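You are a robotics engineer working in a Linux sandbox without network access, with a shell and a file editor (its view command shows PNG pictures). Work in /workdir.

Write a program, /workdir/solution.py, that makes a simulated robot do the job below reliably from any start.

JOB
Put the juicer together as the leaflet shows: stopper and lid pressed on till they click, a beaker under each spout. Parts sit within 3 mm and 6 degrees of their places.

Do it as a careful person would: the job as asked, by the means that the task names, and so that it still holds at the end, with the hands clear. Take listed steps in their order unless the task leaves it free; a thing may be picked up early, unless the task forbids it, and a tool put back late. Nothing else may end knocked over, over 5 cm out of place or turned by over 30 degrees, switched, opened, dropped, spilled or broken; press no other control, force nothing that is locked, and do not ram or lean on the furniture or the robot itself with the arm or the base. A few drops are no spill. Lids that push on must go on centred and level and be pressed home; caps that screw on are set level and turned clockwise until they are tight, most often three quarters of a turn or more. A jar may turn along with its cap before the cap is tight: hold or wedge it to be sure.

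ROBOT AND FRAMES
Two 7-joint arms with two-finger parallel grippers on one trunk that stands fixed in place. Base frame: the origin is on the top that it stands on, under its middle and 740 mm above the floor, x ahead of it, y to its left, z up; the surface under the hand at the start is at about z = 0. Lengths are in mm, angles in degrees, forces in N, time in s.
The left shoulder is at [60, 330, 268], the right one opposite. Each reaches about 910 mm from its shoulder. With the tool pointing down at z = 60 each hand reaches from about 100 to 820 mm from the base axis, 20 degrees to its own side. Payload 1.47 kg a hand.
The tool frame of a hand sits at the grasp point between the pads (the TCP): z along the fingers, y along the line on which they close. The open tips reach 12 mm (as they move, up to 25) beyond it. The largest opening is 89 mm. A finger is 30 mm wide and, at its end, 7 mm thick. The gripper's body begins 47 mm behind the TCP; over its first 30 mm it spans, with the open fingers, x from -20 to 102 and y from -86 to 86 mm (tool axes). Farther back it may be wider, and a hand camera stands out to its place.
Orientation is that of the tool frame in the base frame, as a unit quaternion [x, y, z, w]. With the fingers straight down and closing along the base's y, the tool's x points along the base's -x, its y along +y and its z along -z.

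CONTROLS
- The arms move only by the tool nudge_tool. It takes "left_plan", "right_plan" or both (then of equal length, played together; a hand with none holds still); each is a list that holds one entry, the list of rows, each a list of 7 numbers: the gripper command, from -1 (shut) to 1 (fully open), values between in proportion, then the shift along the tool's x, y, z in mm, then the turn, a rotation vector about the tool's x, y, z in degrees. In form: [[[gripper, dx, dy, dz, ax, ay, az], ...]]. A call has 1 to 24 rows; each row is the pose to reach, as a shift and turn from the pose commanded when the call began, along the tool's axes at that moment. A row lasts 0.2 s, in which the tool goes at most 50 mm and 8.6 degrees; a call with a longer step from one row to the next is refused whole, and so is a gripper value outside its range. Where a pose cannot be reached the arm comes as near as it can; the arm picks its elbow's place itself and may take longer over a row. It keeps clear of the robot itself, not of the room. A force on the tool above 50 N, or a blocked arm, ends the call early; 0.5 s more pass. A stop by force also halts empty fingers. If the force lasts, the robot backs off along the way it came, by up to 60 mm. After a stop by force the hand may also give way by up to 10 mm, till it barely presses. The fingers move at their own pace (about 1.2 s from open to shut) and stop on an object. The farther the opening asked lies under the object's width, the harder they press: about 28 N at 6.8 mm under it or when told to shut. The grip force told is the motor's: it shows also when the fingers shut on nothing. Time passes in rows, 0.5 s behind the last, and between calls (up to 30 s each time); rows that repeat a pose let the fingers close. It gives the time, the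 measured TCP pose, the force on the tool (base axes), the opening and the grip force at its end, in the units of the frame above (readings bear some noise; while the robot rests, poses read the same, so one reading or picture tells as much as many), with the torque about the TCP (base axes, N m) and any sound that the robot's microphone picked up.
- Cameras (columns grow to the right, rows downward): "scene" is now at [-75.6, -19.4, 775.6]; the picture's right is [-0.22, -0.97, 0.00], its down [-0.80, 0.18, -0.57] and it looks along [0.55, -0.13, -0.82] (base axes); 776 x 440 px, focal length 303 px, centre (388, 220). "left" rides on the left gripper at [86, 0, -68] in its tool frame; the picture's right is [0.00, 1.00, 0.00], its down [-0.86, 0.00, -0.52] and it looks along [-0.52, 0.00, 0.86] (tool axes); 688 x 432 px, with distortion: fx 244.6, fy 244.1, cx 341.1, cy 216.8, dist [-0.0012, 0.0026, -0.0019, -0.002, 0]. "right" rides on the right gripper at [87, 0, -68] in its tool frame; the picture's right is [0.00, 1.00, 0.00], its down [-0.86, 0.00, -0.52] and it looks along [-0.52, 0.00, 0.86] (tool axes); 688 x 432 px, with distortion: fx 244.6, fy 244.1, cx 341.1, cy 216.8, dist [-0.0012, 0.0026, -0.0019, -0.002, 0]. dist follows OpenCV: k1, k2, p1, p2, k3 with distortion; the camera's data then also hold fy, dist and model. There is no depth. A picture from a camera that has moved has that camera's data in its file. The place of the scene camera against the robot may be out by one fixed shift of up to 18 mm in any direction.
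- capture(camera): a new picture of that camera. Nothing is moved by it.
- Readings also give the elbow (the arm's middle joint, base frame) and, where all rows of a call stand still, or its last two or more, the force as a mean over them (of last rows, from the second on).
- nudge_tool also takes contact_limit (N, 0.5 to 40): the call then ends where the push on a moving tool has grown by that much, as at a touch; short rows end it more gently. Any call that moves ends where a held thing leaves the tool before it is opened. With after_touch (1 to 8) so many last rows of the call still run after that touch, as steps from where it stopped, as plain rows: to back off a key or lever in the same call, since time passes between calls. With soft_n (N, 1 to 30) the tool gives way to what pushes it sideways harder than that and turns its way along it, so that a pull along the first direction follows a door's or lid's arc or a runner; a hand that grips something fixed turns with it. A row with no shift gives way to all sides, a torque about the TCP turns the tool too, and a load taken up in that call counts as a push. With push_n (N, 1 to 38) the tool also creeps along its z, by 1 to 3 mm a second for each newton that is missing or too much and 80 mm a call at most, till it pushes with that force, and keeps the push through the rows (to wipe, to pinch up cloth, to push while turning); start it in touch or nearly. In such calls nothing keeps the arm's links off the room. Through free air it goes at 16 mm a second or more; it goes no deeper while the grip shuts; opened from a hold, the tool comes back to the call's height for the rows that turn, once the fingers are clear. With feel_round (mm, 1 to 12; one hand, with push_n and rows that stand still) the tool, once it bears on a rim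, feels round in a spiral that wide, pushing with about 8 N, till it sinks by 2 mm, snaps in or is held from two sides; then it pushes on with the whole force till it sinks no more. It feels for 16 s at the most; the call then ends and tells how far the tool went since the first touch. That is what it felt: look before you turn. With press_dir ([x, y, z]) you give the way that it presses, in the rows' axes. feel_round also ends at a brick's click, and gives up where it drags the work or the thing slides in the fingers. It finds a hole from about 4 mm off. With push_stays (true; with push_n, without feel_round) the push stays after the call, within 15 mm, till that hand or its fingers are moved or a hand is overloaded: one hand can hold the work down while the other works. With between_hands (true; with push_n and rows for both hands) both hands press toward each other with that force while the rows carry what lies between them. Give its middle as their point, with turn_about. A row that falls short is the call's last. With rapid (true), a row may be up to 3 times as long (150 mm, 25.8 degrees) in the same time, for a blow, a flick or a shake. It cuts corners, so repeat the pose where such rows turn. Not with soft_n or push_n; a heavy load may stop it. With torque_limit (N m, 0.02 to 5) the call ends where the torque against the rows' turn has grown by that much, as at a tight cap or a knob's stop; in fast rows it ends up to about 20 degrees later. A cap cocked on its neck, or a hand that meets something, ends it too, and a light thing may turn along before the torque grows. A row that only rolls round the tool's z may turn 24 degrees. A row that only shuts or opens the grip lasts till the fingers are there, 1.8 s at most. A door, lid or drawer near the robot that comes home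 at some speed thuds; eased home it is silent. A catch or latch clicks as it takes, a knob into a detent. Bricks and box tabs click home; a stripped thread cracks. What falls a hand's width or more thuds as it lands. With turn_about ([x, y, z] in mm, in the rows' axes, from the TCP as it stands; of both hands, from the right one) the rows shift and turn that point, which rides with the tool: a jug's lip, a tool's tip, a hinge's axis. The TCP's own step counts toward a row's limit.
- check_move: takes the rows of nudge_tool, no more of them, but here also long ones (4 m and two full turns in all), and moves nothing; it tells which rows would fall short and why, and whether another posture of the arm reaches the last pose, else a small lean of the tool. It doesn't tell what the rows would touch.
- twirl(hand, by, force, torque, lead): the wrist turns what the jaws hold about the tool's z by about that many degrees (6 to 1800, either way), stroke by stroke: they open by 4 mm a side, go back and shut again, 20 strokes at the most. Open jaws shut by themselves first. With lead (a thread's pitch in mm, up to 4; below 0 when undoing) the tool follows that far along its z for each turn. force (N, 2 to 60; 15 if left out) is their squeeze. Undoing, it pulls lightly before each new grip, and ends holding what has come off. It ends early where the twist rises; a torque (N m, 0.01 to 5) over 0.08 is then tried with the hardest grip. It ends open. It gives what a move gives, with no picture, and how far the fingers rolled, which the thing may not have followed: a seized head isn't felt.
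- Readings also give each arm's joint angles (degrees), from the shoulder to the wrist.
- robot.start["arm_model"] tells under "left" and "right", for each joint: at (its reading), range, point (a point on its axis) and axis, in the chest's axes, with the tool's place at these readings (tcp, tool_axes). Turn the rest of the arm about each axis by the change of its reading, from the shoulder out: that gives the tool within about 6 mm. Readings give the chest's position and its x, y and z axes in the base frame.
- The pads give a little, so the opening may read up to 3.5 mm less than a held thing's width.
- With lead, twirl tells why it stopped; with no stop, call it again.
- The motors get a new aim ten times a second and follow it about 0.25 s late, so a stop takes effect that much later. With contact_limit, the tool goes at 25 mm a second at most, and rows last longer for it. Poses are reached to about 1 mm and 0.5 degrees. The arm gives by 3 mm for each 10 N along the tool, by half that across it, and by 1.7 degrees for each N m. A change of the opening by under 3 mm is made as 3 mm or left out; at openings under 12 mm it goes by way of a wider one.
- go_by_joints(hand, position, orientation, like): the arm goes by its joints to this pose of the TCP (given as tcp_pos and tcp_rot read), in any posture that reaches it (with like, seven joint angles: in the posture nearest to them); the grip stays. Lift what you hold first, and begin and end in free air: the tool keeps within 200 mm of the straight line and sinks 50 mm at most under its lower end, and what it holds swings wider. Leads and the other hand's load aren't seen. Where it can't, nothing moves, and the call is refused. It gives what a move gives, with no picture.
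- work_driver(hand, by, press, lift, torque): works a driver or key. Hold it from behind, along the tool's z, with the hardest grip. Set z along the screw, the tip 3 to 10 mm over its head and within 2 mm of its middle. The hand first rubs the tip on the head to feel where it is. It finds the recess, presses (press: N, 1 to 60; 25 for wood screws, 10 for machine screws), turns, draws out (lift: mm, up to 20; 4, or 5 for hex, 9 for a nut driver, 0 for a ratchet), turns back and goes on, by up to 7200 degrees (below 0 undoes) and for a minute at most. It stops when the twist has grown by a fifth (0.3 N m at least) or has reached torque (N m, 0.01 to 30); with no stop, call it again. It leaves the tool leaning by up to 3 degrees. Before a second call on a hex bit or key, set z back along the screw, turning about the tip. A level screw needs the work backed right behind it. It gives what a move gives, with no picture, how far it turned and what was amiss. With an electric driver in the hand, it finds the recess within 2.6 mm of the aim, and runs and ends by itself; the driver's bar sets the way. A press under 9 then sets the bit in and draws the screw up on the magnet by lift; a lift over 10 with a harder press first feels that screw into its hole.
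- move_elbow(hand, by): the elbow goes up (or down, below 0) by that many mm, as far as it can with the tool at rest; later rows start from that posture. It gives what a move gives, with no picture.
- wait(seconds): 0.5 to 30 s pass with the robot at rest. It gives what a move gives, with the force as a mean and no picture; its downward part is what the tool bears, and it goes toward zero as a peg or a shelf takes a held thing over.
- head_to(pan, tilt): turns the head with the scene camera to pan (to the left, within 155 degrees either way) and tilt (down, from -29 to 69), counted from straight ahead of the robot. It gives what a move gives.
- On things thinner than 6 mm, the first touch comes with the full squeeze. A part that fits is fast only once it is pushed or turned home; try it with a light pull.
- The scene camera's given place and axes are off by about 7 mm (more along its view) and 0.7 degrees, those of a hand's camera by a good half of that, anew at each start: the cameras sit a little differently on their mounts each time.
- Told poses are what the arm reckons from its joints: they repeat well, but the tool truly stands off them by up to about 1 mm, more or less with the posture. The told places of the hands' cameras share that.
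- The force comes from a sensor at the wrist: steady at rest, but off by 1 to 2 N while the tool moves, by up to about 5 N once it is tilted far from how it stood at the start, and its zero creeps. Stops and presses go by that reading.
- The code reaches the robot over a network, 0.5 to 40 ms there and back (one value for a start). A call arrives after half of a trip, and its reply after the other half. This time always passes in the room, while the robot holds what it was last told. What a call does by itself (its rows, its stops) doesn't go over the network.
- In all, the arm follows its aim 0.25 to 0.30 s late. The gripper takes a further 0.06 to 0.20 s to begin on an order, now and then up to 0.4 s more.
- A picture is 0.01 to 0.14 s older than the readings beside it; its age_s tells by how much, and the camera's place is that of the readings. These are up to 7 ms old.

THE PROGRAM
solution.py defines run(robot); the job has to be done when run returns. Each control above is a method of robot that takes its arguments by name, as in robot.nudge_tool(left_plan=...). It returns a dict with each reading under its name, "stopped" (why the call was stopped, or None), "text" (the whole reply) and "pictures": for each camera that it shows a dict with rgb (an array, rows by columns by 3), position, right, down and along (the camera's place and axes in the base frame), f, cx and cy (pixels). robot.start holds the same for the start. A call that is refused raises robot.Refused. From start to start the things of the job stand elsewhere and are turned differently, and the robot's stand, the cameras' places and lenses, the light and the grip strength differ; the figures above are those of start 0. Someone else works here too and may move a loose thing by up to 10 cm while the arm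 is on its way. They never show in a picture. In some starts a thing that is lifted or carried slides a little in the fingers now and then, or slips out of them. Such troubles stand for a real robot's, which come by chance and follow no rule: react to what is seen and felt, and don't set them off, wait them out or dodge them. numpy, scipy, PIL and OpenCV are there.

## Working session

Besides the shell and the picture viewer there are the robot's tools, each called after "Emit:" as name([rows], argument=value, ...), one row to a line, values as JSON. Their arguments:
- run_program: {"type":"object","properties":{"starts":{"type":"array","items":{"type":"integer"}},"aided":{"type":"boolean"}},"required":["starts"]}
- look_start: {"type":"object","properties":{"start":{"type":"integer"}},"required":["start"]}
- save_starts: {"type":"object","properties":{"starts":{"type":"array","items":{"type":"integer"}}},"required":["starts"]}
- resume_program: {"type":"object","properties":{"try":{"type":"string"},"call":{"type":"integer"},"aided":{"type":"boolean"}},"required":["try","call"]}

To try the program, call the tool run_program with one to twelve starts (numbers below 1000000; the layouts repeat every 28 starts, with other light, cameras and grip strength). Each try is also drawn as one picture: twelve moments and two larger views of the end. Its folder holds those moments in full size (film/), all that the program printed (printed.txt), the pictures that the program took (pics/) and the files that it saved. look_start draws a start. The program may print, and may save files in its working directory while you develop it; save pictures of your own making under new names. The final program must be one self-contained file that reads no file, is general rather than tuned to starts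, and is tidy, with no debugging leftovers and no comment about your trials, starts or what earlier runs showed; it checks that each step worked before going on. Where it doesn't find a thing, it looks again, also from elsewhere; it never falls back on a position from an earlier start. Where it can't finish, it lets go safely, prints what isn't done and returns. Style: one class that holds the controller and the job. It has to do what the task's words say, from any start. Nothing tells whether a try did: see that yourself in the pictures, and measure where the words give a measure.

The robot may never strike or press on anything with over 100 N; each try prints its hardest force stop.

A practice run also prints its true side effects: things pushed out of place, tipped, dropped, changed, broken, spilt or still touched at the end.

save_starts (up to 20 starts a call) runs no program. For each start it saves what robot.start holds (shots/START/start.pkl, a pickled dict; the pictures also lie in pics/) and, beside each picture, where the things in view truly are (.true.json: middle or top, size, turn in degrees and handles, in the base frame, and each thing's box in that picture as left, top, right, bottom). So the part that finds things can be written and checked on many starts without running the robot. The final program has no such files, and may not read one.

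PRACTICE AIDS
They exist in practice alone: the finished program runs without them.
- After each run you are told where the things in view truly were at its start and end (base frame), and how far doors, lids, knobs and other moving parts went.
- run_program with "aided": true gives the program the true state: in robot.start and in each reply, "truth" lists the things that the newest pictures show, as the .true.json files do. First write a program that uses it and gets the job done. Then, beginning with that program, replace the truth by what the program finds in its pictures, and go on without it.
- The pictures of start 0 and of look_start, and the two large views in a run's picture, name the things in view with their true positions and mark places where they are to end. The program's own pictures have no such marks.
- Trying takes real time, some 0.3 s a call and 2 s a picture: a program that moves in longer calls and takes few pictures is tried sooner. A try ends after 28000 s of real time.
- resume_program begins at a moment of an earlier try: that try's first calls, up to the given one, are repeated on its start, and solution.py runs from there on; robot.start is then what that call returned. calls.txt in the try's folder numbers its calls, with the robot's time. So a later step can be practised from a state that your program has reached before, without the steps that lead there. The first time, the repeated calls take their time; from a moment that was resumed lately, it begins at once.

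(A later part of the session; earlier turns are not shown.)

```bash
cd /workdir; sed -n 1,480p src/d_job.py
```

```text
# ---------------------------------------------------------------- the job

def tightness(room, least, ample):
    """A cost for little room."""
    return 10 * np.maximum(1 - room / ample, 0) ** 2 + UNFIT * (room < least)


def without(things, *some):
    return [thing for thing in things if not any(thing is other for other in some)]


def apart(one, other):
    """The level distance between the middles of two things."""
    return norm((middle(one.kind, one.pose) - middle(other.kind, other.pose))[:2])


def doubt(part):
    return STANDING if on_table(part.kind, part.pose) else SEATED


def seat(goal):
    return goal.support.pose @ pose(goal.offset)


def parting(part, goal):
    """Where a part is when the fingers let it go at a goal."""
    return raised(seat(goal), LET_DOWN.get(part.kind, 0) * goal.final)


def table_goal(x, y, yaw=0):
    """A stop on the table, on the way to a part's place."""
    return Record(support=body(upright(x, y, 0, yaw), KNOWN), offset=(0, 0, 0), rise=PICK_RISE, final=False)


def assembled(base, before):
    """The juicer on a base at some pose, as it will stand before a kind of part is put in."""
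    built = {'base': body(base, KNOWN, 'base')}
    for kind, support, offset, _ in STEPS[:[step[0] for step in STEPS].index(before)]:
        built[kind] = body(built[support].pose @ pose(offset), KNOWN, kind)
    return list(built.values())


def choose(candidates, wanted, least):
    """The best fitting candidates that are wanted and do not stand in one another."""
    chosen = []
    for thing in sorted(candidates, key=lambda thing: -thing.fit):
        if (thing.fit > least and [other.kind for other in chosen].count(thing.kind) < wanted.count(thing.kind)
                and all(apart(thing, other) > 0.8 * (MARKS[thing.kind][1] + MARKS[other.kind][1]) for other in chosen)):
            chosen.append(thing)
    return chosen


def best_grasp(kind, taking, setting):
    """The least cost of taking a part and setting it down with one grasp, and which hand and grasp that is."""
    setting = setting.reshape(len(HANDS), -1, len(HEADINGS))
    setting = np.min([np.roll(setting, turn // 15, -1) for turn in range(0, 360, PERIOD.get(kind, 15))], 0)
    cost = taking + setting.reshape(taking.shape)
    side, index = np.unravel_index(cost.argmin(), cost.shape)
    return Record(cost=cost.min(), hand=list(HANDS)[side], index=index)


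class JuicerJob:
    """Drives the robot and keeps what is known about the parts. A step that fails raises RuntimeError."""

    def __init__(self, robot):
        self.robot = robot
        self.reading = robot.start
        self.arms = {hand: read_arm(robot.start, hand) for hand in HANDS}
        self.aim = {hand: self.tool(hand) for hand in HANDS}
        self.opening = dict.fromkeys(HANDS, WIDE)
        self.hand = 'right'                     # the hand that moved last
        self.parked = set()
        self.trail = []                         # poses by which that hand came into a tight place
        self.barred = {hand: [] for hand in HANDS}      # poses at which something has gone wrong
        self.mounts = {hand: body(pose(), MOUNT) for hand in HANDS}
        self.table = {}                         # the table's colour in each camera
        self.tours = 0
        self.fixtures = [body(upright(), KNOWN, 'post')]
        self.fixtures += [body(arm.foot, KNOWN, 'column') for arm in self.arms.values()]
        self.heights = None                     # how high things may stand on the table
        self.room = None                        # the distance from all of them that are no parts
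        self.wall = np.inf
        self.leaflets = []
        self.base = None
        self.loose = []                         # parts that are not yet in their places
        self.placed = {}                        # those that are, by their step
        self.part = self.goal = None            # what is being worked on
        self.held = None
        self.shoved = 0                         # how far the holder has been pushed

    # ------------------------------------------------------------ readings and plain moves

    def call(self, control, **arguments):
        self.reading = getattr(self.robot, control)(**arguments)
        sound = str(self.reading.get('heard'))
        if self.part and self.part.kind in SNAP_TRAVEL and ('snap' in sound or 'click' in sound):
            self.part.clicked = True
        D.call(self, control, arguments)  #D
        return self.reading

    def tool(self, hand):
        return pose(self.reading[hand + '_tcp_pos'],
                    Rotation.from_quat(self.reading[hand + '_tcp_rot']).as_rotvec(degrees=True))

    def joints(self, hand):
        return np.array(self.reading[hand + '_joint angles'], float)

    def gap(self, hand):
        return self.reading[hand + '_finger_gap']

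    def lift_force(self, hand):
        return self.reading[hand + '_contact_force'][2]

    def nudge(self, hand, moves, **limits):
        rows = [[2 * self.opening[hand] / WIDE - 1, *map(float, move)] for move in moves]
        return self.call('nudge_tool', **{hand + '_plan': [rows]}, **limits)

    def grip(self, hand, opening):
        if opening != self.opening[hand]:
            self.opening[hand] = opening
            self.nudge(hand, np.zeros((1, 6)))

    def glide(self, hand, target, step=25, touch=None):
        """Goes straight to a pose, in rows of some mm. Gives False if a touch or anything else kept it from there."""
        while True:
            move = twist(inverse(self.aim[hand]) @ target)
            count = int(np.ceil(max(norm(move[:3]) / step, norm(move[3:]) / 5, 1)))
            moves = np.outer(np.arange(1, min(count, 24) + 1) / count, move)
            if self.nudge(hand, moves, **({'contact_limit': touch} if touch else {}))['stopped']:
                self.aim[hand] = self.tool(hand)
                return False
            self.aim[hand] = self.aim[hand] @ pose(moves[-1, :3], moves[-1, 3:])
            D.landed(self, hand)  #D
            if count <= 24:
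                return norm(self.tool(hand)[:2, 3] - target[:2, 3]) < 4

    def feel_along(self, hand, targets, step=5, touch=6):
        """Goes through some poses till something is touched, and remembers the way back."""
        for target in targets:
            self.trail.append(self.aim[hand])
            if not self.glide(hand, target, step, touch):
                return False
        return True

    def back_out(self):
        while self.trail:
            self.glide(self.hand, self.trail.pop(), 12)

    def leave(self, hand, tool, way):
        """Goes from a grip to where the hand hovers. Gives whether it got there."""
        self.trail.clear()
        return all(self.glide(hand, pose(way[i]) @ tool, *pace) for i, *pace in ((1, 6), (3, 5, 12), (5, 25)))

    def swing(self, hand, target, joints):
        """Goes to a pose by the joints."""
        self.call('go_by_joints', hand=hand, position=target[:3, 3].tolist(), like=joints.tolist(),
                  orientation=Rotation.from_matrix(target[:3, :3]).as_quat().tolist())
        self.aim[hand] = target
        D.landed(self, hand, joints)  #D
        if self.reading['stopped'] or norm(self.tool(hand)[:3, 3] - target[:3, 3]) > 5:
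            self.aim[hand] = self.tool(hand)
            raise RuntimeError(f'the {hand} arm did not get there: {self.reading["stopped"]}')

    # ------------------------------------------------------------ room and routes

    def things(self):
        """All that stands about and is known by its shape."""
        things = [self.base, *self.placed.values(), *self.loose, *self.leaflets]
        return without(things, None, self.held and self.held.part)

    def holders(self):
        return [thing for thing in self.loose if thing.kind == 'holder']

    def clutter_distance(self, points):
        if self.room is None:
            return points[..., 2] - CLUTTER_TOP + 50
        cells = (points - [GROUND[0].start, GROUND[1].start, 0]) / 10
        return ndimage.map_coordinates(self.room, np.moveaxis(cells, -1, 0), order=1, mode='nearest')

    def clearances(self, points, radii, things, ample):
        """For each of several clouds of points or spheres: how far it keeps from each of the things near by."""
        far = ample + np.max(radii)
        low, high = points.min((0, 1)) - far, points.max((0, 1)) + far
        for thing in things:
            outside = carry(thing.pose, part_points(thing.kind))
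            if (low < outside.max(0)).all() and (outside.min(0) < high).all():
                yield (distance(points, thing.kind, thing.pose, far) - radii).min(1)

    def crowding(self, points, radii, things, least, ample):
        """A cost for how near each comes to things and clutter."""
        return (2 * tightness((self.clutter_distance(points) - radii).min(1), -8, 32)
                + sum(tightness(room, least, ample) for room in self.clearances(points, radii, things, ample)))

    def hemming(self, hand, points, radii):
        """The same for the table, the wall and the robot itself, from which the arm keeps its own distances."""
        own, other, far = self.arms[hand], self.arms[OTHER[hand]], 75 + np.max(radii)
        rooms = [points[..., 2] - 2, self.wall - 4 - points[..., 0], norm(points - own.points[1]) - 106]
        rooms += [distance(points, kind, frame, far) - kept
                  for kind, frame, kept in (('post', pose(), 6), ('column', own.foot, 18), ('column', other.foot, 50))]
        low, high = points.min((0, 1)) - far, points.max((0, 1)) + far
        rooms += [norm(points - centre) - radius - 50 for centre, radius in zip(other.waiting, LINK_RADII)
                  if (low - radius < centre).all() and (centre < high + radius).all()]
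        return tightness((np.min(rooms, 0) - radii).min(1), 0, 20)

    def rate(self, hand, paths, shell, things, margin=0):
        """The cost of each of several short paths of the tool, with points that ride on it."""
        arm, count, ends = self.arms[hand], len(paths), paths[:, [0, -1]]
        joints, miss = solve(arm, ends.reshape(-1, 4, 4))
        cost = strain(arm, joints, miss).reshape(count, 2).sum(1)
        joints = joints.reshape(count, 2, 7)
        cost += UNFIT * (abs(joints[:, 0] - joints[:, 1]).max(1) > 70)
        for tool in self.barred[hand]:
            unlike = abs((ends - tool) * (60, 60, 60, 1)).max((2, 3)).min(1)
            cost += 15 * (unlike < 25) + 4 * (unlike < 125)
        fit = cost < UNFIT
        if fit.any():
            spheres, radii = link_spheres(arm, joints[fit].reshape(-1, 7))[:, 5:], LINK_RADII[5:] + margin
            cost[fit] += (self.crowding(spheres, radii, things, 6, 30)
                          + self.hemming(hand, spheres, radii)).reshape(-1, 2).max(1)
            fit = cost < UNFIT
        if fit.any():
            points = carry(paths[fit], shell).reshape(fit.sum(), -1, 3)
            cost[fit] += self.crowding(points, margin, things, 1, 12) + self.hemming(hand, points, margin)
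        return cost

    def either_hand(self, paths, shell, things):
        """The same for both hands; the one at work is preferred."""
        return np.array([self.rate(hand, paths, shell, things) + 3 * (hand != self.hand) for hand in HANDS])

    def leg(self, hand, start, end, shell):
        """A stretch that is straight in the joints: its postures and poses, the room at each, and its cost."""
        arm, length = self.arms[hand], norm((end - start) * JOINT_LEVERS)
        joints = np.linspace(start, end, int(length / 12) + 2)
        tools, rooms, hemming = forward(arm, joints)[0], [], 0
        for points, radii in ((carry(tools, shell), 0), (link_spheres(arm, joints)[:, 5:], LINK_RADII[5:])):
            bounds = np.min([self.clutter_distance(points) + 12, self.wall - points[..., 0]], 0)
            rooms += [(bounds - radii).min(1), (points[..., 2] - radii).min(1) / 2.5,
                      *self.clearances(points, radii, self.things(), 60)]
            hemming += np.minimum(self.hemming(hand, points, radii), 30)
        blocked = any(room.min() < min(3, room[0] - 1, room[-1] - 1) for room in rooms)
        room = np.min(rooms, 0)
        cost = (tightness(room, -np.inf, 60) + hemming + 0.3).mean() * length / 100
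        return Record(joints=joints, tools=tools, room=room, cost=np.inf if blocked else cost)

    def plan_route(self, hand, target):
        """The legs of a roomy way to a pose: up and away from the start, across, and in to the target."""
        arm, shell = self.arms[hand], hand_points(self.gap(hand), spacing=25)
        if self.held and self.held.hand == hand:
            shell = np.vstack([shell, carry(self.held.place, part_points(self.held.part.kind))])
        start, (end,) = self.joints(hand), solve(arm, target[None])[0]
        outs = [self.leg(hand, start, via, shell) for via in [start, *postures_round(arm, self.tool(hand))]]
        ins = [self.leg(hand, via, end, shell) for via in [end, *postures_round(arm, target)]]

        def promise(pair):
            first, last = pair
            return (first.cost + last.cost + 0.003 * norm((last.joints[0] - first.joints[-1]) * JOINT_LEVERS)
                    + tightness(np.array([first.room[-1], last.room[0]]), 3, 60).sum())

        best, least = None, np.inf
        for number, (first, last) in enumerate(sorted(product(outs, ins), key=promise)):
            if first.cost + last.cost < least - 1 and (number < 25 or not best):
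                across = self.leg(hand, first.joints[-1], last.joints[0], shell)
                cost = first.cost + across.cost + last.cost + 20 * (min(first.room[-1], last.room[0]) < ROOMY)
                if cost < least:
                    best, least = (first, across, last), cost
        D.route(hand, least, best)  #D
        if not best:
            raise RuntimeError(f'the {hand} hand has no free way there')
        legs = [leg for leg in best if leg is best[1] or np.ptp(leg.joints, axis=0).any()]
        legs[-1].tools[-1] = target
        return legs

    def follow(self, hand, leg):
        """Goes along a leg: by the joints if it is roomy and the arm agrees, else feeling its way."""
        last, done = len(leg.joints) - 1, 0
        if leg.room.min() > ROOMY:
            with suppress(self.robot.Refused):
                for stop in np.linspace(0, last, int(np.ptp(leg.joints[:, 0]) // 65) + 2).astype(int)[1:]:
                    self.swing(hand, leg.tools[stop], leg.joints[stop])
                    done = stop
        for tool in leg.tools[last:done:-4][::-1]:
            D.log('feeling', tool[:3, 3], leg.room.min().round(1))  #D
            self.glide(hand, tool, 5, touch=8)
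            if self.reading['stopped'] or norm(self.tool(hand)[:3, 3] - tool[:3, 3]) > 12:
                raise RuntimeError(f'the {hand} hand is held up on its way')

    def route(self, hand, target):
        """Takes a hand through free air to a pose."""
        self.hand = hand
        self.parked.discard(hand)
        self.trail.clear()
        self.barred[hand].append(target)
        for leg in self.plan_route(hand, target):
            self.follow(hand, leg)
        self.barred[hand].pop()

    def park(self, hand):
        if hand not in self.parked:
            self.route(hand, self.arms[hand].parking)
            self.parked.add(hand)

    def travel(self, hand, target, opening):
        """Takes a hand to a pose and an opening, with the other arm out of the way."""
        self.park(OTHER[hand])
        self.grip(hand, min(opening, self.opening[hand]))
        self.route(hand, target)
        self.grip(hand, opening)

    # ------------------------------------------------------------ looking

    def look(self, hand):
        reply = self.robot.capture(camera=hand)
        picture = develop(reply['pictures'][hand], hand, self.tool(hand), self.gap(hand), self.mounts[hand])
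        if hand in self.table:
            picture.colours = colour_maps(picture.image, self.table[hand])
        D.look(self, picture, reply)  #D
        return picture

    def view(self, hand, tool):
        """A picture from a pose, in a list; none if the hand cannot get there."""
        try:
            self.travel(hand, tool, WIDE)
        except RuntimeError as trouble:
            print(f'A view is left out: {trouble}')
            return []
        return [self.look(hand)]

    def tour(self):
        """Pictures of the whole table from both hands, each time from other places."""
        pictures, shift = [], self.tours % 3
        self.tours += 1
        for hand, side in HANDS.items():
            own = []
            for x, y, heading in SURVEY:
                own += self.view(hand, tool_pose((x - 40 * shift, side * (y + 60 * shift), 400), side * heading))
            if hand not in self.table:
                set_true(own)
                self.table[hand] = table_colour(own)
                for picture in own:
                    picture.colours = colour_maps(picture.image, self.table[hand])
            pictures += own
        return pictures

    def survey(self):
        """Finds all parts that are still wanted, trues the cameras on them and maps what else stands about."""
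        pictures = self.tour()
        wanted = [step[0] for step in STEPS if step not in self.placed] + ['base'] * (not self.placed)
        fixed = [self.base, *self.placed.values()] if self.placed else []
        candidates = [size_up(pictures, kind, x, y, fixed) for kind in dict.fromkeys(wanted)
                      for x, y in spot(pictures, kind, (-60, 740, -1150, 800), 2 + 2 * wanted.count(kind))]
        candidates = [thing for thing in candidates if all(apart(thing, other) > 25 for other in fixed)]
        clear = choose(candidates, wanted, 0.55)
        settle(clear, clear + fixed, True)
        for thing in without(candidates, *clear):
            settle([thing], fixed, False)
        for kind in dict.fromkeys(wanted):
            if [thing.kind for thing in clear].count(kind) < wanted.count(kind):
                candidates += self.fallen(pictures, kind, clear + fixed)
        found = choose(candidates, wanted, 0.38)
        self.loose = [thing for thing in found if thing.kind != 'base']
        self.base = next((thing for thing in found + fixed if thing.kind == 'base'), None)
        self.leaflets = find_leaflets(pictures)
        if self.base:
            self.loose += self.holder_near(pictures)
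        self.map_clutter(pictures)
        D.surveyed(self, candidates)  #D

    def holder_near(self, pictures):
        """The stopper's holder, in a list, if it stands near the place of a beaker."""
        candidates = [size_up_holder(pictures, place, self.things()) for x, y in beaker_places(self.base.pose)[:, :2, 3]
                      for place in spot(pictures, 'holder', (x - 140, x + 140, y - 140, y + 140), 3)
                      if all(distance(np.array([(*place, 8)]), thing.kind, thing.pose) > 8 for thing in self.things())]
        D.recognised(self, Record(kind='holder'), candidates)  #D
        return choose(candidates, ['holder'], 0.6)

    def map_clutter(self, pictures):
        self.heights = np.full(np.mgrid[GROUND].shape[1:], float(CLUTTER_TOP))
        for picture in pictures:
            carve(self.heights, picture)
        self.wall = np.mgrid[GROUND[0]][(self.heights == 0).sum(1) >= 10].max(initial=500) + 5
        self.heights[footprints(self.things() + self.fixtures, 20)] = 0
        self.room = clutter_room(self.heights)

    def views_of(self, thing, count):
        """Pictures of where a thing is thought to be, from well above it and from headings far apart."""
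        centre, headings = middle(thing.kind, thing.pose), np.tile(HEADINGS, 2)
        heights = np.repeat([max(centre[2] + 150, 250), 360], len(HEADINGS))
        views = upright(*centre[:2], heights) @ tool_pose((0, 0, 0), headings) @ upright(x=50)
        cost = self.either_hand(views[:, None], hand_points(WIDE), self.things()) + heights / 40
        points, others = carry(thing.pose, part_points(thing.kind)), without(self.things(), thing)
        for number, eye in enumerate(carry(views, CAMERA)[:, 0]):
            cost[:, number] += 30 * np.mean(screened(points, eye, others))
        pictures = []
        while len(pictures) < count and cost.min() < UNFIT:
            side, best = np.unravel_index(cost.argmin(), cost.shape)
            cost += 30 * np.maximum(1 - abs(wrap(headings - headings[best])) / 120, 0)
            cost[1 - side] += 5
            pictures += self.view(list(HANDS)[side], views[best])
        return pictures

    def track(self, picture, thing, spread, roam):
        """Fits a thing anew within some mm of where it was. Gives whether it is there; None if it cannot be seen."""
        before, others = thing.pose, self.things() + ([self.held.part] if self.held else [])
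        stand(thing, before, spread)
        put(thing, best_shift([picture], thing, others, roam)[0])
        turn_by_tab([picture], thing)
        refine([(picture, thing)], others)
        (fit,), weight = agreement(picture, thing, others, thing.pose[None])
        D.tracked(self, picture, thing, before, fit, weight)  #D
        if fit < SHOWS or weight < (150 if thing is self.base else 30):
            put(thing, before)
            return None if weight < (300 if thing is self.base else 30) else False
        return True

    def see_juicer(self, picture):
        """Measures the juicer as a whole, which may have been moved. Gives whether it shows."""
        base, before = self.base, self.base.pose
        seen = self.track(picture, base, BUILT if base.riders else KNOWN, 3)
        if seen is False:
            seen = hunt([picture], base, self.things(), before, MOVED, pose()) > SHOWS + 0.1
            D.log('juicer hunted', seen, twist(inverse(before) @ base.pose))  #D
            if not seen:
                put(base, before)
        return seen

    def learn_held(self, part, hand, place, pinch):
        """Measures a part that was just gripped, and keeps how it looks in the fingers."""
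        picture, others, seen = self.look(hand), without(self.things(), part), body(pose(), GRIPPED, part.kind)
        believe(seen, picture.tool @ place, GRIPPED, pinch)
        turn_by_tab([picture], seen)
        refine([(picture, seen)], others)
        seen.edges = edges_as_seen(picture, seen, others)
        self.held = Record(part=part, hand=hand, place=inverse(picture.tool) @ seen.pose, pinch=pinch, seen=seen)
        D.held(self, picture, picture.tool @ place, 'first', fit_of([picture], seen, others))  #D

    def see_held(self, picture):
        """Measures how the held part sits in the fingers, which may have changed."""
        held, seen, expected = self.held, self.held.seen, picture.tool @ self.held.place
        believe(seen, expected, GRIPPED, held.pinch)
        refine([(picture, seen)])
        best, best_fit = seen.pose, fit_of([picture], seen, [])
        D.held(self, picture, expected, 'steady', best_fit)  #D
        for spread in (SLID, SWUNG):
            if best_fit < 0.7:
                fit = hunt([picture], seen, [], expected, spread, held.pinch)
                D.held(self, picture, expected, 'SLID' if fit > best_fit + 0.06 else 'slid', fit)  #D
                if fit > best_fit + 0.06:
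                    best, best_fit = seen.pose, fit
        put(held.part, best)
        held.place = inverse(picture.tool) @ best

    def fallen(self, pictures, kind, others):
        """Candidates for a part that lies on its side, or askew on its seat."""
        candidates = []
        if self.heights is not None and kind in LYING:
            candidates += [size_up_lying(pictures, kind, place, others)
                           for place in strays(pictures, self.heights, others + self.fixtures)[:3]]
        if self.part and self.part.kind == kind and not on_table(kind, seat(self.goal)):
            frame = seat(self.goal)
            frame = frame @ upright(yaw=(yaw_of(self.part.pose) - yaw_of(frame)) * (PERIOD.get(kind) != 360))
            thing = body(frame, SEATED, kind)
            thing.fit = hunt(pictures, thing, others, frame, ASKEW, level_axes(frame, middle(kind, frame)))
            if middle(kind, thing.pose)[2] > middle(kind, frame)[2] - 3:
                candidates.append(thing)
        return candidates

    def recognise(self, pictures, part, least):
        """Looks for a part round where it was; with several pictures also for a fallen one. Gives whether it shows."""
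        (x, y, _), others = middle(part.kind, part.pose), without(self.things(), part)
        candidates = [size_up(pictures, part.kind, *place, others)
                      for place in spot(pictures, part.kind, (x - 250, x + 250, y - 250, y + 250), 4)]
        candidates = [thing for thing in candidates if all(apart(thing, other) > 25 for other in others)]
        for thing in candidates:
            settle([thing], others, False)
        if len(pictures) > 1 and not choose(candidates, [part.kind], 0.65):
            candidates += self.fallen(pictures, part.kind, others)
        D.recognised(self, part, candidates)  #D
        found = choose(candidates, [part.kind], least)
        if found:
```

```bash
cd /workdir; sed -n 481,970p src/d_job.py
```

```text
            put(part, found[0].pose)
        return bool(found)

    def find_again(self, part, picture=None):
        """Finds a part that is not where it was: in the picture at hand, from above, or on the whole table."""
        if not (picture and self.recognise([picture], part, 0.55)):
            if not self.recognise(self.views_of(part, 3), part, SHOWS):
                self.survey()

    # ------------------------------------------------------------ choosing a grasp

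    def rate_ways(self, hand, part, frames, places, pinches, rise, opening, slack=0):
        """For a part at some poses and sitting so in the tool: costs, and the best ways with and without it."""
        grip, others = GRIPS[part.kind], without(self.things(), part)
        shell, tools = hand_points(opening, tip_reach(grip.width)), frames @ inverse(places)
        stacked = not on_table(part.kind, frames[0])
        margin = 3 * (opening == grip.leave and not stacked) - slack
        ways = ways_out(tools, frames @ pinches, grip.depth, rise)[:1 if stacked else 2 if len(grip.radii) > 1 else 4]

        def rubbing(chosen, paths):
            points = carry(inverse(frames[chosen, None]) @ paths, shell)
            return tightness(distance(points, part.kind, pose(), 5).min((1, 2), initial=5), 1 - 2 * slack, 5)

        still = self.rate(hand, tools[:, None], shell, others, margin)
        still[still < UNFIT] += rubbing(still < UNFIT, tools[still < UNFIT, None])
        loaded, empty = np.tile(still + UNFIT, (2, len(ways), 1))
        for number, way in enumerate(ways):
            chosen = (still < UNFIT) & (np.maximum(loaded.min(0), empty.min(0)) > still + 3 + number)
            if chosen.any():
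                paths = pose(way[chosen]) @ tools[chosen, None]
                cost = self.rate(hand, paths, shell, others, margin) + number
                empty[number, chosen] = cost + rubbing(chosen, paths)
                if not stacked:
                    shifts = pose(np.hstack(np.linspace(way[chosen, :-1], way[chosen, 1:], 4)[1:]))
                    load = carry(shifts @ frames[chosen, None], part_points(part.kind)).reshape(len(cost), -1, 3)
                    cost += np.minimum(self.crowding(load, 0, others + self.fixtures, -1, 10), 60)
                loaded[number, chosen] = cost
        each = np.arange(len(tools))
        return np.maximum(loaded.min(0), empty.min(0)), ways[loaded.argmin(0), each], ways[empty.argmin(0), each]

    def grasp_costs(self, part, frame, rise, opening):
        """The cost of each of a part's grasps at a pose, by hand."""
        options = grasps(part)
        frames = np.tile(frame, (len(options.tools), 1, 1))
        return np.array([self.rate_ways(hand, part, frames, inverse(options.tools), options.pinches, rise, opening)[0]
                         for hand in HANDS]) + options.costs

    def setting_costs(self, part, goal):
        return self.grasp_costs(part, parting(part, goal), goal.rise, GRIPS[part.kind].leave)

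    def taking_costs(self, part):
        cost = self.grasp_costs(part, part.pose, self.pick_rise(part), GRIPS[part.kind].come)
        return cost + [[2 * (hand != self.hand)] for hand in HANDS]

    def pick_rise(self, part):
        return PICK_RISE if on_table(part.kind, part.pose) else self.goal.rise

    def free_spots(self, part, near):
        """Stops on the bare table, the roomiest and nearest to a place first."""
        grid = np.mgrid[160:560:20, -700:500:20, 20:21].reshape(3, -1).T.astype(float)
        room = np.min([distance(grid, thing.kind, thing.pose, 200)
                       for thing in without(self.things(), part) + self.fixtures] + [self.clutter_distance(grid)], 0)
        room -= norm(part_points(part.kind)[:, :2]).max()
        merit = np.where(room > 12, np.minimum(room, 70) - 0.2 * norm(grid[:, :2] - near), -np.inf)
        spots = []
        while len(spots) < 5 and np.isfinite(merit.max()):
            spots.append(grid[merit.argmax(), :2])
            merit[norm(grid[:, :2] - spots[-1]) < 70] = -np.inf
        return [table_goal(*place, yaw) for place in spots for yaw in range(0, PERIOD.get(part.kind, 90), 90)]

    def plan(self, part, goal):
        """The hand and grasp that bring a part to its goal, or to a stop from where that can be done."""
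        taking, setting = self.taking_costs(part), self.setting_costs(part, goal)
        D.log('plan', part.kind, 'taking', taking.min(1), 'setting', setting.min(1))  #D
        if part.kind == 'beaker' and goal.final and setting.min() > 12:
            starts = [(push.cost + 10, stop, self.setting_costs(part, stop)) for push, stop in self.push_starts(part)]
            D.log('  push starts', [(round(c), round(s.min())) for c, _, s in starts])  #D
            _, goal, setting = min([(0, goal, setting)] + starts, key=lambda entry: entry[0] + entry[2].min())
        best, enough = best_grasp(part.kind, taking, setting), taking.min() + setting.min() + 30
        for stop in self.free_spots(part, MIDDLE) if max(taking.min(), setting.min()) < UNFIT else ():
            if best.cost < enough:
                break
            there = self.setting_costs(part, stop)
            first = best_grasp(part.kind, taking, there)
            first.cost = max(first.cost, best_grasp(part.kind, there, setting).cost) + 15
            D.log('  stop', seat(stop)[:2, 3], first.cost)  #D
            if first.cost < best.cost:
                best, goal = first, stop
        D.log('  ->', best.hand, round(best.cost, 1), 'lean', grasps(part).leans[best.index], goal.final)  #D
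        if best.cost >= UNFIT:
            raise RuntimeError(f'no hand can bring the {part.kind} to its place')
        return best, goal

    def best_push(self, kind, starts, ends, tools, others):
        """The cheapest of some pushes, each given by a thing's poses before and after and the tool's pose after."""
        opening = PUSHES[kind].opening if kind in PUSHES else 0
        shell, back = hand_points(opening), (starts - ends)[:, :3, 3]
        back *= 1 + 14 / norm(back)[:, None]
        paths = pose(np.stack([0 * back, back / 2, back, back + (0, 0, 40), back + (0, 0, 80)], 1)) @ tools[:, None]
        cost = self.either_hand(paths, shell, others) + norm(back) / 20
        for frames, poses, least in ((ends, paths[:, :1], -4), (starts, paths[:, 2:], 4)):
            points = carry(inverse(frames[:, None]) @ poses, shell)
            cost += UNFIT * (distance(points, kind, pose(), 10).min((1, 2)) < least)
        swept = carry(np.linspace(starts, ends, 4, axis=1), part_points(kind)).reshape(len(tools), -1, 3)
        cost += self.crowding(swept, 0, others + self.fixtures, 0, 8)
        side, best = np.unravel_index(cost.argmin(), cost.shape)
        return Record(cost=cost.min(), hand=list(HANDS)[side], path=paths[best], opening=opening, end=ends[best])

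    def plan_push(self, part, place):
        """The way to push a beaker from a place to its goal. The fingers centre it if it stands a little aside."""
        way = (seat(self.goal)[:3, 3] - place)[:2]
        turns = np.array([turn for turn in range(-45, 46, 15) if norm(way) * abs(np.sin(np.radians(turn))) < 2.5])
        options = pushes('beaker', seat(self.goal), np.degrees(np.arctan2(way[1], way[0])) + turns, norm(way) + 0.1)
        return self.best_push('beaker', *options, without(self.things(), part))

    def plan_shove(self, holder):
        """The way to push the stopper's holder off the beakers' places with the shut fingers; None if it is off."""
        beakers = carry(beaker_places(self.base.pose), circle(26, 8, count=72)).reshape(-1, 3)
        if distance(beakers, 'holder', holder.pose).min() > 3:
            return None
        options = []
        for start in holder.pose @ upright(yaw=np.arange(0, 360, 90)):
            clear = [end for end in start @ upright(x=np.arange(SHOVE - self.shoved, 0, -2))
                     if distance(beakers, 'holder', end).min() > 4]
            for end in clear[-6:][:1]:
                for (heading, behind), lean in product(((0, 15), (90, 8), (180, 15), (270, 8)), range(-30, 31, 15)):
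                    tool = tool_pose((-22.5 - behind, 0, 6 + abs(lean) / 4), heading, lean) @ upright(z=-tip_reach(0))
                    options.append((start, end, end @ tool))
        return options and self.best_push('holder', *np.swapaxes(options, 0, 1), without(self.things(), holder))

    def beaker_trouble(self, base):
        """With the base at some pose: the cost of pushing in the harder beaker, once the juicer is built."""
        others = assembled(base, 'beaker') + self.leaflets + self.holders()
        return max(self.best_push('beaker', *pushes('beaker', place, HEADINGS, 45), others).cost
                   for place in beaker_places(base))

    def plan_shift(self):
        """The way to push the bare base to where both beakers can be brought in; None if that is not needed.

        It is never pushed on the side of its switch.
        """
        base, options, now = self.base, [], self.beaker_trouble(self.base.pose)
        for turn, length in product(range(140, 401, 20), (25, SHOVE)) if now > 18 else ():
            end = base.pose @ upright(yaw=turn) @ upright(x=length, yaw=-turn)
            push = self.best_push('base', *pushes('base', end, [yaw_of(end) + turn], length),
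                                  without(self.things(), base))
            if push.cost < UNFIT:
                options.append((push.cost / 3 + self.beaker_trouble(end), push))
        D.log('shift', round(now), [(round(c), (p.end - base.pose)[:2, 3]) for c, p in options])  #D
        cost, push = min(options, key=lambda option: option[0], default=(np.inf, None))
        return push if cost < min(now - 8, UNFIT) else None

    def push_starts(self, part):
        """The best few stops from which a beaker can be pushed to its goal, each with that push."""
        places = np.vstack([circle(length, 0, *seat(self.goal)[:2, 3], 24) for length in (25, 45, 70, 110)])
        room = np.min([distance(places + (0, 0, 50), thing.kind, thing.pose)
                       for thing in without(self.things(), part) + self.fixtures], 0)
        starts = [(self.plan_push(part, place), table_goal(*place[:2])) for place in places[room > 36]]
        return sorted((start for start in starts if start[0].cost < UNFIT), key=lambda start: start[0].cost)[:8]

    # ------------------------------------------------------------ taking and setting down

    def fail(self, tool, trouble):
        """Ends a step, and keeps the hand at work from poses like this one where it can."""
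        self.barred[self.hand].append(tool)
        raise RuntimeError(trouble)

    def holds(self):
        return self.gap(self.held.hand) > 0.6 * GRIPS[self.held.part.kind].width

    def check_hold(self):
        if not self.holds():
            raise RuntimeError(f'the {self.held.part.kind} slipped out of the fingers')

    def still_there(self, part, planned):
        """Looks at a part that the hand is coming for. If it is not where it was, backs out and finds it."""
        picture = self.look(self.hand)
        seen = self.track(picture, part, doubt(part), 6)
        moved = twist(inverse(planned) @ part.pose)
        if seen is not False and norm(moved[:3]) < 8 and norm(moved[3:]) < 8:
            return True
        self.back_out()
        if not seen:
            self.find_again(part, picture)
        return False

    def take(self, part, hand, index):
        """Takes a part with a grasp. Gives False if it does not stand where the grasp was chosen."""
        grip, planned, options = GRIPS[part.kind], part.pose, grasps(part)
        grasp, pinch = options.tools[index], options.pinches[index]
        _, (way_out,), (way_in,) = self.rate_ways(hand, part, planned[None], inverse(grasp)[None], pinch[None],
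                                                  self.pick_rise(part), grip.come)
        self.travel(hand, pose(way_in[5]) @ planned @ grasp, grip.come)
        for stage in ((5, 3), (3, 1, 0)):
            if not self.still_there(part, planned):
                return False
            if not self.feel_along(hand, pose(way_in[list(stage)]) @ part.pose @ grasp):
                self.fail(planned @ grasp, f'the fingers met something on their way to the {part.kind}')
        self.grip(hand, 0)
        if abs(self.gap(hand) - grip.width) > 3.5:
            self.grip(hand, min(max(grip.come, self.gap(hand) + 10), WIDE))
            self.fail(planned @ grasp, f'the fingers did not close on the {part.kind}')
        self.learn_held(part, hand, inverse(grasp), pinch)
        part.pressed = False
        if not self.leave(hand, self.aim[hand], way_out):
            self.fail(planned @ grasp, f'the {part.kind} did not come away')
        return True

    def holding_at(self, goal, turn):
        """The tool's pose with the held part at a goal, turned so about its axis."""
        return parting(self.held.part, goal) @ upright(yaw=turn) @ inverse(self.held.place)

    def carry_over(self, goal):
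        """Brings the held part over a goal. Gives its turn there, the way in and the way out."""
        hand, part = self.held.hand, self.held.part
        turns = np.arange(0, 360, PERIOD.get(part.kind, 15))
        places, pinches = (np.tile(frame, (len(turns), 1, 1)) for frame in (self.held.place, self.held.pinch))
        for slack in (0, 2.5):
            cost, ways_in, ways_back = self.rate_ways(hand, part, parting(part, goal) @ upright(yaw=turns), places,
                                                      pinches, goal.rise, GRIPS[part.kind].leave, slack)
            best = cost.argmin()
            D.log('carry', part.kind, round(cost.min(), 1), 'turn', turns[best], ways_in[best, 3], ways_back[best, 3])  #D
            if cost[best] < UNFIT:
                self.travel(hand, pose(ways_in[best, 5]) @ self.holding_at(goal, turns[best]), 0)
                return turns[best], ways_in[best], ways_back[best]
        raise RuntimeError(f'the {part.kind} cannot be set down there as it sits in the fingers')

    def line_up(self, goal):
        """Looks at the held part and its goal, and moves till the one hovers right over the other."""
        hand, chosen = self.held.hand, None
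        for _ in range(8):
            picture = self.look(hand)
            self.check_hold()
            self.see_held(picture)
            if chosen:
                if goal.final and self.see_juicer(picture) and goal.support is not self.base:
                    self.track(picture, goal.support, RIDING, 1)
                target = pose(chosen[1][5]) @ self.holding_at(goal, chosen[0])
                change = twist(inverse(self.aim[hand]) @ target)
                if norm(change[:3]) < 15 and norm(change[3:]) < 8:
                    if self.glide(hand, target) and norm(change[:3]) < 4 and norm(change[3:]) < 2.5:
                        return chosen
                    continue
            chosen = self.carry_over(goal)
        raise RuntimeError(f'the {self.held.part.kind} does not come to rest over its place')

    def lower(self, goal, home, way):
        """Lowers the held part along a way till it rests, and presses a stopper in. Gives whether it is home."""
        hand, part = self.held.hand, self.held.part
        proud = SNAP_TRAVEL.get(part.kind, 0) * goal.final
        if (self.feel_along(hand, pose([*way, (0, 0, proud + 6)]) @ home)
                and self.feel_along(hand, [home], 1.5, 4) and not (goal.final and part.kind in LET_DOWN)):
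            self.feel_along(hand, [raised(home, -6)], 1.5, 4)
        self.check_hold()
        short = self.tool(hand)[:3, 3] - home[:3, 3]
        D.log('set', part.kind, 'short', short, self.reading[hand + '_contact_force'])  #D
        if norm(short[:2]) > 4 or not -4.5 < short[2] < proud + 5.5:
            return part.clicked
        if part.kind == 'stopper' and goal.final:
            self.press(hand, part, 30)
            return part.clicked or -5 < self.tool(hand)[2, 3] - home[2, 3] < 3
        return True

    def set_down(self, goal):
        """Brings the held part to a goal, feels it go home, and lets go."""
        hand, part = self.held.hand, self.held.part
        for aside in TRIES:
            turn, way_in, way_out = self.line_up(goal)
            home = pose((*aside, 0)) @ self.holding_at(goal, turn)
            if self.lower(goal, home, way_in[[5, 3] if any(aside) else [3]]):
                break
            self.back_out()
        else:
            self.fail(home, f'the {part.kind} does not go into its place')
        self.grip(hand, GRIPS[part.kind].leave)
        self.held = None
        put(part, seat(goal) @ upright(yaw=turn))
        self.leave(hand, self.aim[hand], way_out)

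    def press(self, hand, part, most):
        """Pushes down in small steps till a part clicks or the force has grown by so much, and eases off."""
        rest, start = self.lift_force(hand), self.aim[hand]
        for depth in np.arange(2, 40, 2):
            if part.clicked or self.lift_force(hand) - rest > most or self.tool(hand)[2, 3] < start[2, 3] - 12:
                break
            self.glide(hand, raised(start, -depth))
            D.log('  press', self.tool(hand)[2, 3].round(1), round(self.lift_force(hand) - rest, 1))  #D
        self.glide(hand, raised(start, self.tool(hand)[2, 3] - start[2, 3]), 6)

    def press_on(self, part):
        """Presses a part home with the finger tips, in its middle."""
        opening, top, headings = PRESSES[part.kind]
        tools = part.pose @ tool_pose((0, 0, top + tip_reach(opening)), headings)
        paths = raised(tools[:, None], np.linspace(3, 75, 4))
        cost = self.either_hand(paths, hand_points(opening), self.things())
        side, best = np.unravel_index(cost.argmin(), cost.shape)
        if cost.min() >= UNFIT:
            raise RuntimeError(f'no hand reaches the {part.kind} to press it')
        self.travel(list(HANDS)[side], paths[best, -1], opening)
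        part.pressed = True
        if self.feel_along(self.hand, [raised(tools[best], 8)]):
            self.glide(self.hand, raised(tools[best], -5), 1.5, touch=4)
            D.log('press_on', round(self.tool(self.hand)[2, 3] - tools[best, 2, 3], 1))  #D
            self.press(self.hand, part, 36)
        self.back_out()

    def push(self, part, push):
        """Pushes a thing as planned. Gives False if it or the juicer does not stand where it was."""
        before, planned = self.base.pose, part.pose
        self.travel(push.hand, push.path[-1], push.opening)
        self.see_juicer(self.look(push.hand))
        shift = self.base.pose @ inverse(before)
        if norm((shift @ push.end - push.end)[:3, 3]) > 4 or not self.still_there(part, planned):
            return False
        path = shift @ push.path
        done = (self.feel_along(push.hand, path[[4, 2]])
                and self.feel_along(push.hand, path[:1], 3, 25 if part is self.base else 6))
        put(part, shift @ push.end if done else part.pose)
        self.back_out()
        if not done and part is not self.base:
            self.fail(path[0], f'the hand met something while pushing the {part.kind}')
        return True

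    def recover(self):
        """After a failed step: backs out, sets down what is still held, and finds the part again."""
        self.back_out()
        for stop in self.free_spots(self.held.part, self.tool(self.hand)[:2, 3]) if self.held else ():
            if self.held and self.holds():
                try:
                    self.set_down(stop)
                except RuntimeError:
                    self.back_out()
        if self.held:
            self.let_go()
        if any(part is self.part for part in self.loose):
            self.find_again(self.part)

    def let_go(self):
        """Opens the fingers where the hand is, after lowering what they hold till it stands on something."""
        hand, part = self.held.hand, self.held.part
        if self.holds():
            self.feel_along(hand, [raised(self.aim[hand], -self.aim[hand][2, 3])])
            self.grip(hand, min(self.gap(hand) + 12, WIDE))
        frame = self.tool(hand) @ self.held.place
        self.held = None
        put(part, upright(*middle(part.kind, frame)[:2], 0, yaw_of(frame)))
        self.back_out()

    # ------------------------------------------------------------ the steps

    def begin(self, step):
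        """Sets a step's goal, and its part: the loose one of that kind that is nearest."""
        kind, support, offset, rise = step
        while not (self.base and any(part.kind == kind for part in self.loose)):
            if self.tours >= 6:
                raise RuntimeError(f'the {kind if self.base else "base"} is not to be seen')
            self.survey()
        support = next(thing for thing in self.things() if thing.kind == support)
        self.goal = Record(support=support, offset=offset, rise=rise, final=True)
        self.part = min((part for part in self.loose if part.kind == kind),
                        key=lambda part: norm(part.pose[:2, 3] - seat(self.goal)[:2, 3]))
        return self.part

    def is_home(self, part, limit):
        error = inverse(seat(self.goal)) @ part.pose
        turn = wrap(yaw_of(error)) * (PERIOD.get(part.kind) == 360)
        return norm(error[:2, 3]) < limit and abs(error[2, 3]) < limit and tilt_of(error) < 4 and abs(turn) < 5

    def measure(self, part, pictures):
        """Measures how a part that was let go stands to the juicer. Gives whether the pictures show that."""
        standing, places = on_table(part.kind, part.pose), []
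        for picture in pictures:
            if (self.see_juicer(picture) or not standing) and self.track(picture, part, doubt(part), 5):
                places.append(inverse(self.base.pose) @ part.pose)
        if places:
            places[-1][:3, 3] = np.mean([place[:3, 3] for place in places], 0)
            put(part, self.base.pose @ places[-1])
        D.measured(self, part, places)  #D
        return bool(places)

    def bring(self, part):
        """Brings a part to its goal or nearer to it. Gives whether it should now be there."""
        near = norm(part.pose[:2, 3] - seat(self.goal)[:2, 3]) < 120
        if part.kind == 'beaker' and near and tilt_of(part.pose) < 5:
            push = self.plan_push(part, part.pose[:3, 3])
            D.log('push', push.hand, round(push.cost, 1), (seat(self.goal) - part.pose)[:2, 3])  #D
            if push.cost < UNFIT:
                return self.push(part, push)
        grasp, goal = self.plan(part, self.goal)
        if not self.take(part, grasp.hand, grasp.index):
            return False
        self.set_down(goal)
        return goal.final or part.kind == 'beaker'

    def built_in(self, part):
        """Whether the juicer, as it will stand when a part is wanted, leaves a hand much less room for it."""
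        loose, now, built = self.loose, self.taking_costs(part).min(), assembled(self.base.pose, part.kind)[1:]
        self.loose = [thing for thing in loose if all(thing.kind != other.kind for other in built)] + built
        later = self.taking_costs(part).min()
        self.loose = loose
        D.log('built in', part.kind, round(now), round(later))  #D
        return now < min(later - 25, UNFIT)

    def make_room(self):
        """Moves the holder or the base if a beaker would have no room, or a part that the juicer would box in.

        Gives whether anything was to be moved.
        """
        for holder in self.holders():
            push, start = self.plan_shove(holder), holder.pose
            if push and push.cost < UNFIT:
                self.part, self.goal = holder, table_goal(*push.end[:2, 3])
                self.shoved += self.push(holder, push) * norm((push.end - start)[:2, 3])
                return True
        push = self.tours < 3 and self.plan_shift()
        if push:
            if self.push(self.base, push):
                self.survey()
            return True
        for part in without(self.loose, self.part, *self.holders()):
            if apart(part, self.base) < 450 and self.built_in(part):
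                for stop in self.free_spots(part, MIDDLE)[:1]:
                    self.part, self.goal = part, stop
                    self.bring(part)
                    return True
        return False

    def attempt(self, step, number):
        """One go at a step. Gives whether the part is then in its place."""
        part = self.begin(step)
        if number < 6 and not self.placed and self.make_room():
            return False
        limit = min(0.2 * number, 1.2) + (1.5 if part.kind == 'beaker' else 3)
        if not part.clicked and (part.pressed or not self.is_home(part, limit)) and not self.bring(part):
            return False
        if not (part.clicked or (part.kind != 'beaker' and self.measure(part, [self.look(self.hand)]))
                or self.measure(part, self.views_of(part, 2))):
            self.find_again(part)
            return False
        for _ in range(2):
            if part.kind in SNAP_TRAVEL and not part.clicked and self.is_home(part, limit + 2):
                self.press_on(part)
        if not (part.clicked if part.kind in SNAP_TRAVEL else self.is_home(part, limit)):
            return False
        self.loose = without(self.loose, part)
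        self.placed[step] = part
        if part.kind != 'beaker':
            put(part, upright(*seat(self.goal)[:3, 3], yaw_of(part.pose)))
            self.base.riders.append(part)
        return True

    def do_step(self, step):
        """Tries a step till it is done. Gives whether it is."""
        troubled = False
        for number in range(14):
            try:
                if troubled:
                    self.recover()
                troubled = False
                if self.attempt(step, number):
                    D.stage(self, step[0])  #D
                    return True
            except RuntimeError as trouble:
                print(f'{step[0]}: {trouble}')
                D.trouble(self, trouble)  #D
                troubled = True
        return False

    def run(self):
        """Does the steps in their order, checks the first beaker again, and leaves the hands clear."""
        done = all(self.do_step(step) for step in STEPS)
        if done:
            self.loose.append(self.placed.pop(STEPS[-2]))
            done = self.do_step(STEPS[-2])
        print('The juicer is put together.' if done else
              'Not done: ' + ', '.join(step[0] for step in STEPS if step not in self.placed))
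        try:
            self.back_out()
            if self.held:
                self.recover()
            for hand in (self.hand, OTHER[self.hand]):
                self.park(hand)
        except RuntimeError as trouble:
            print(f'The hands are not parked: {trouble}')


def run(robot):
    JuicerJob(robot).run()
```

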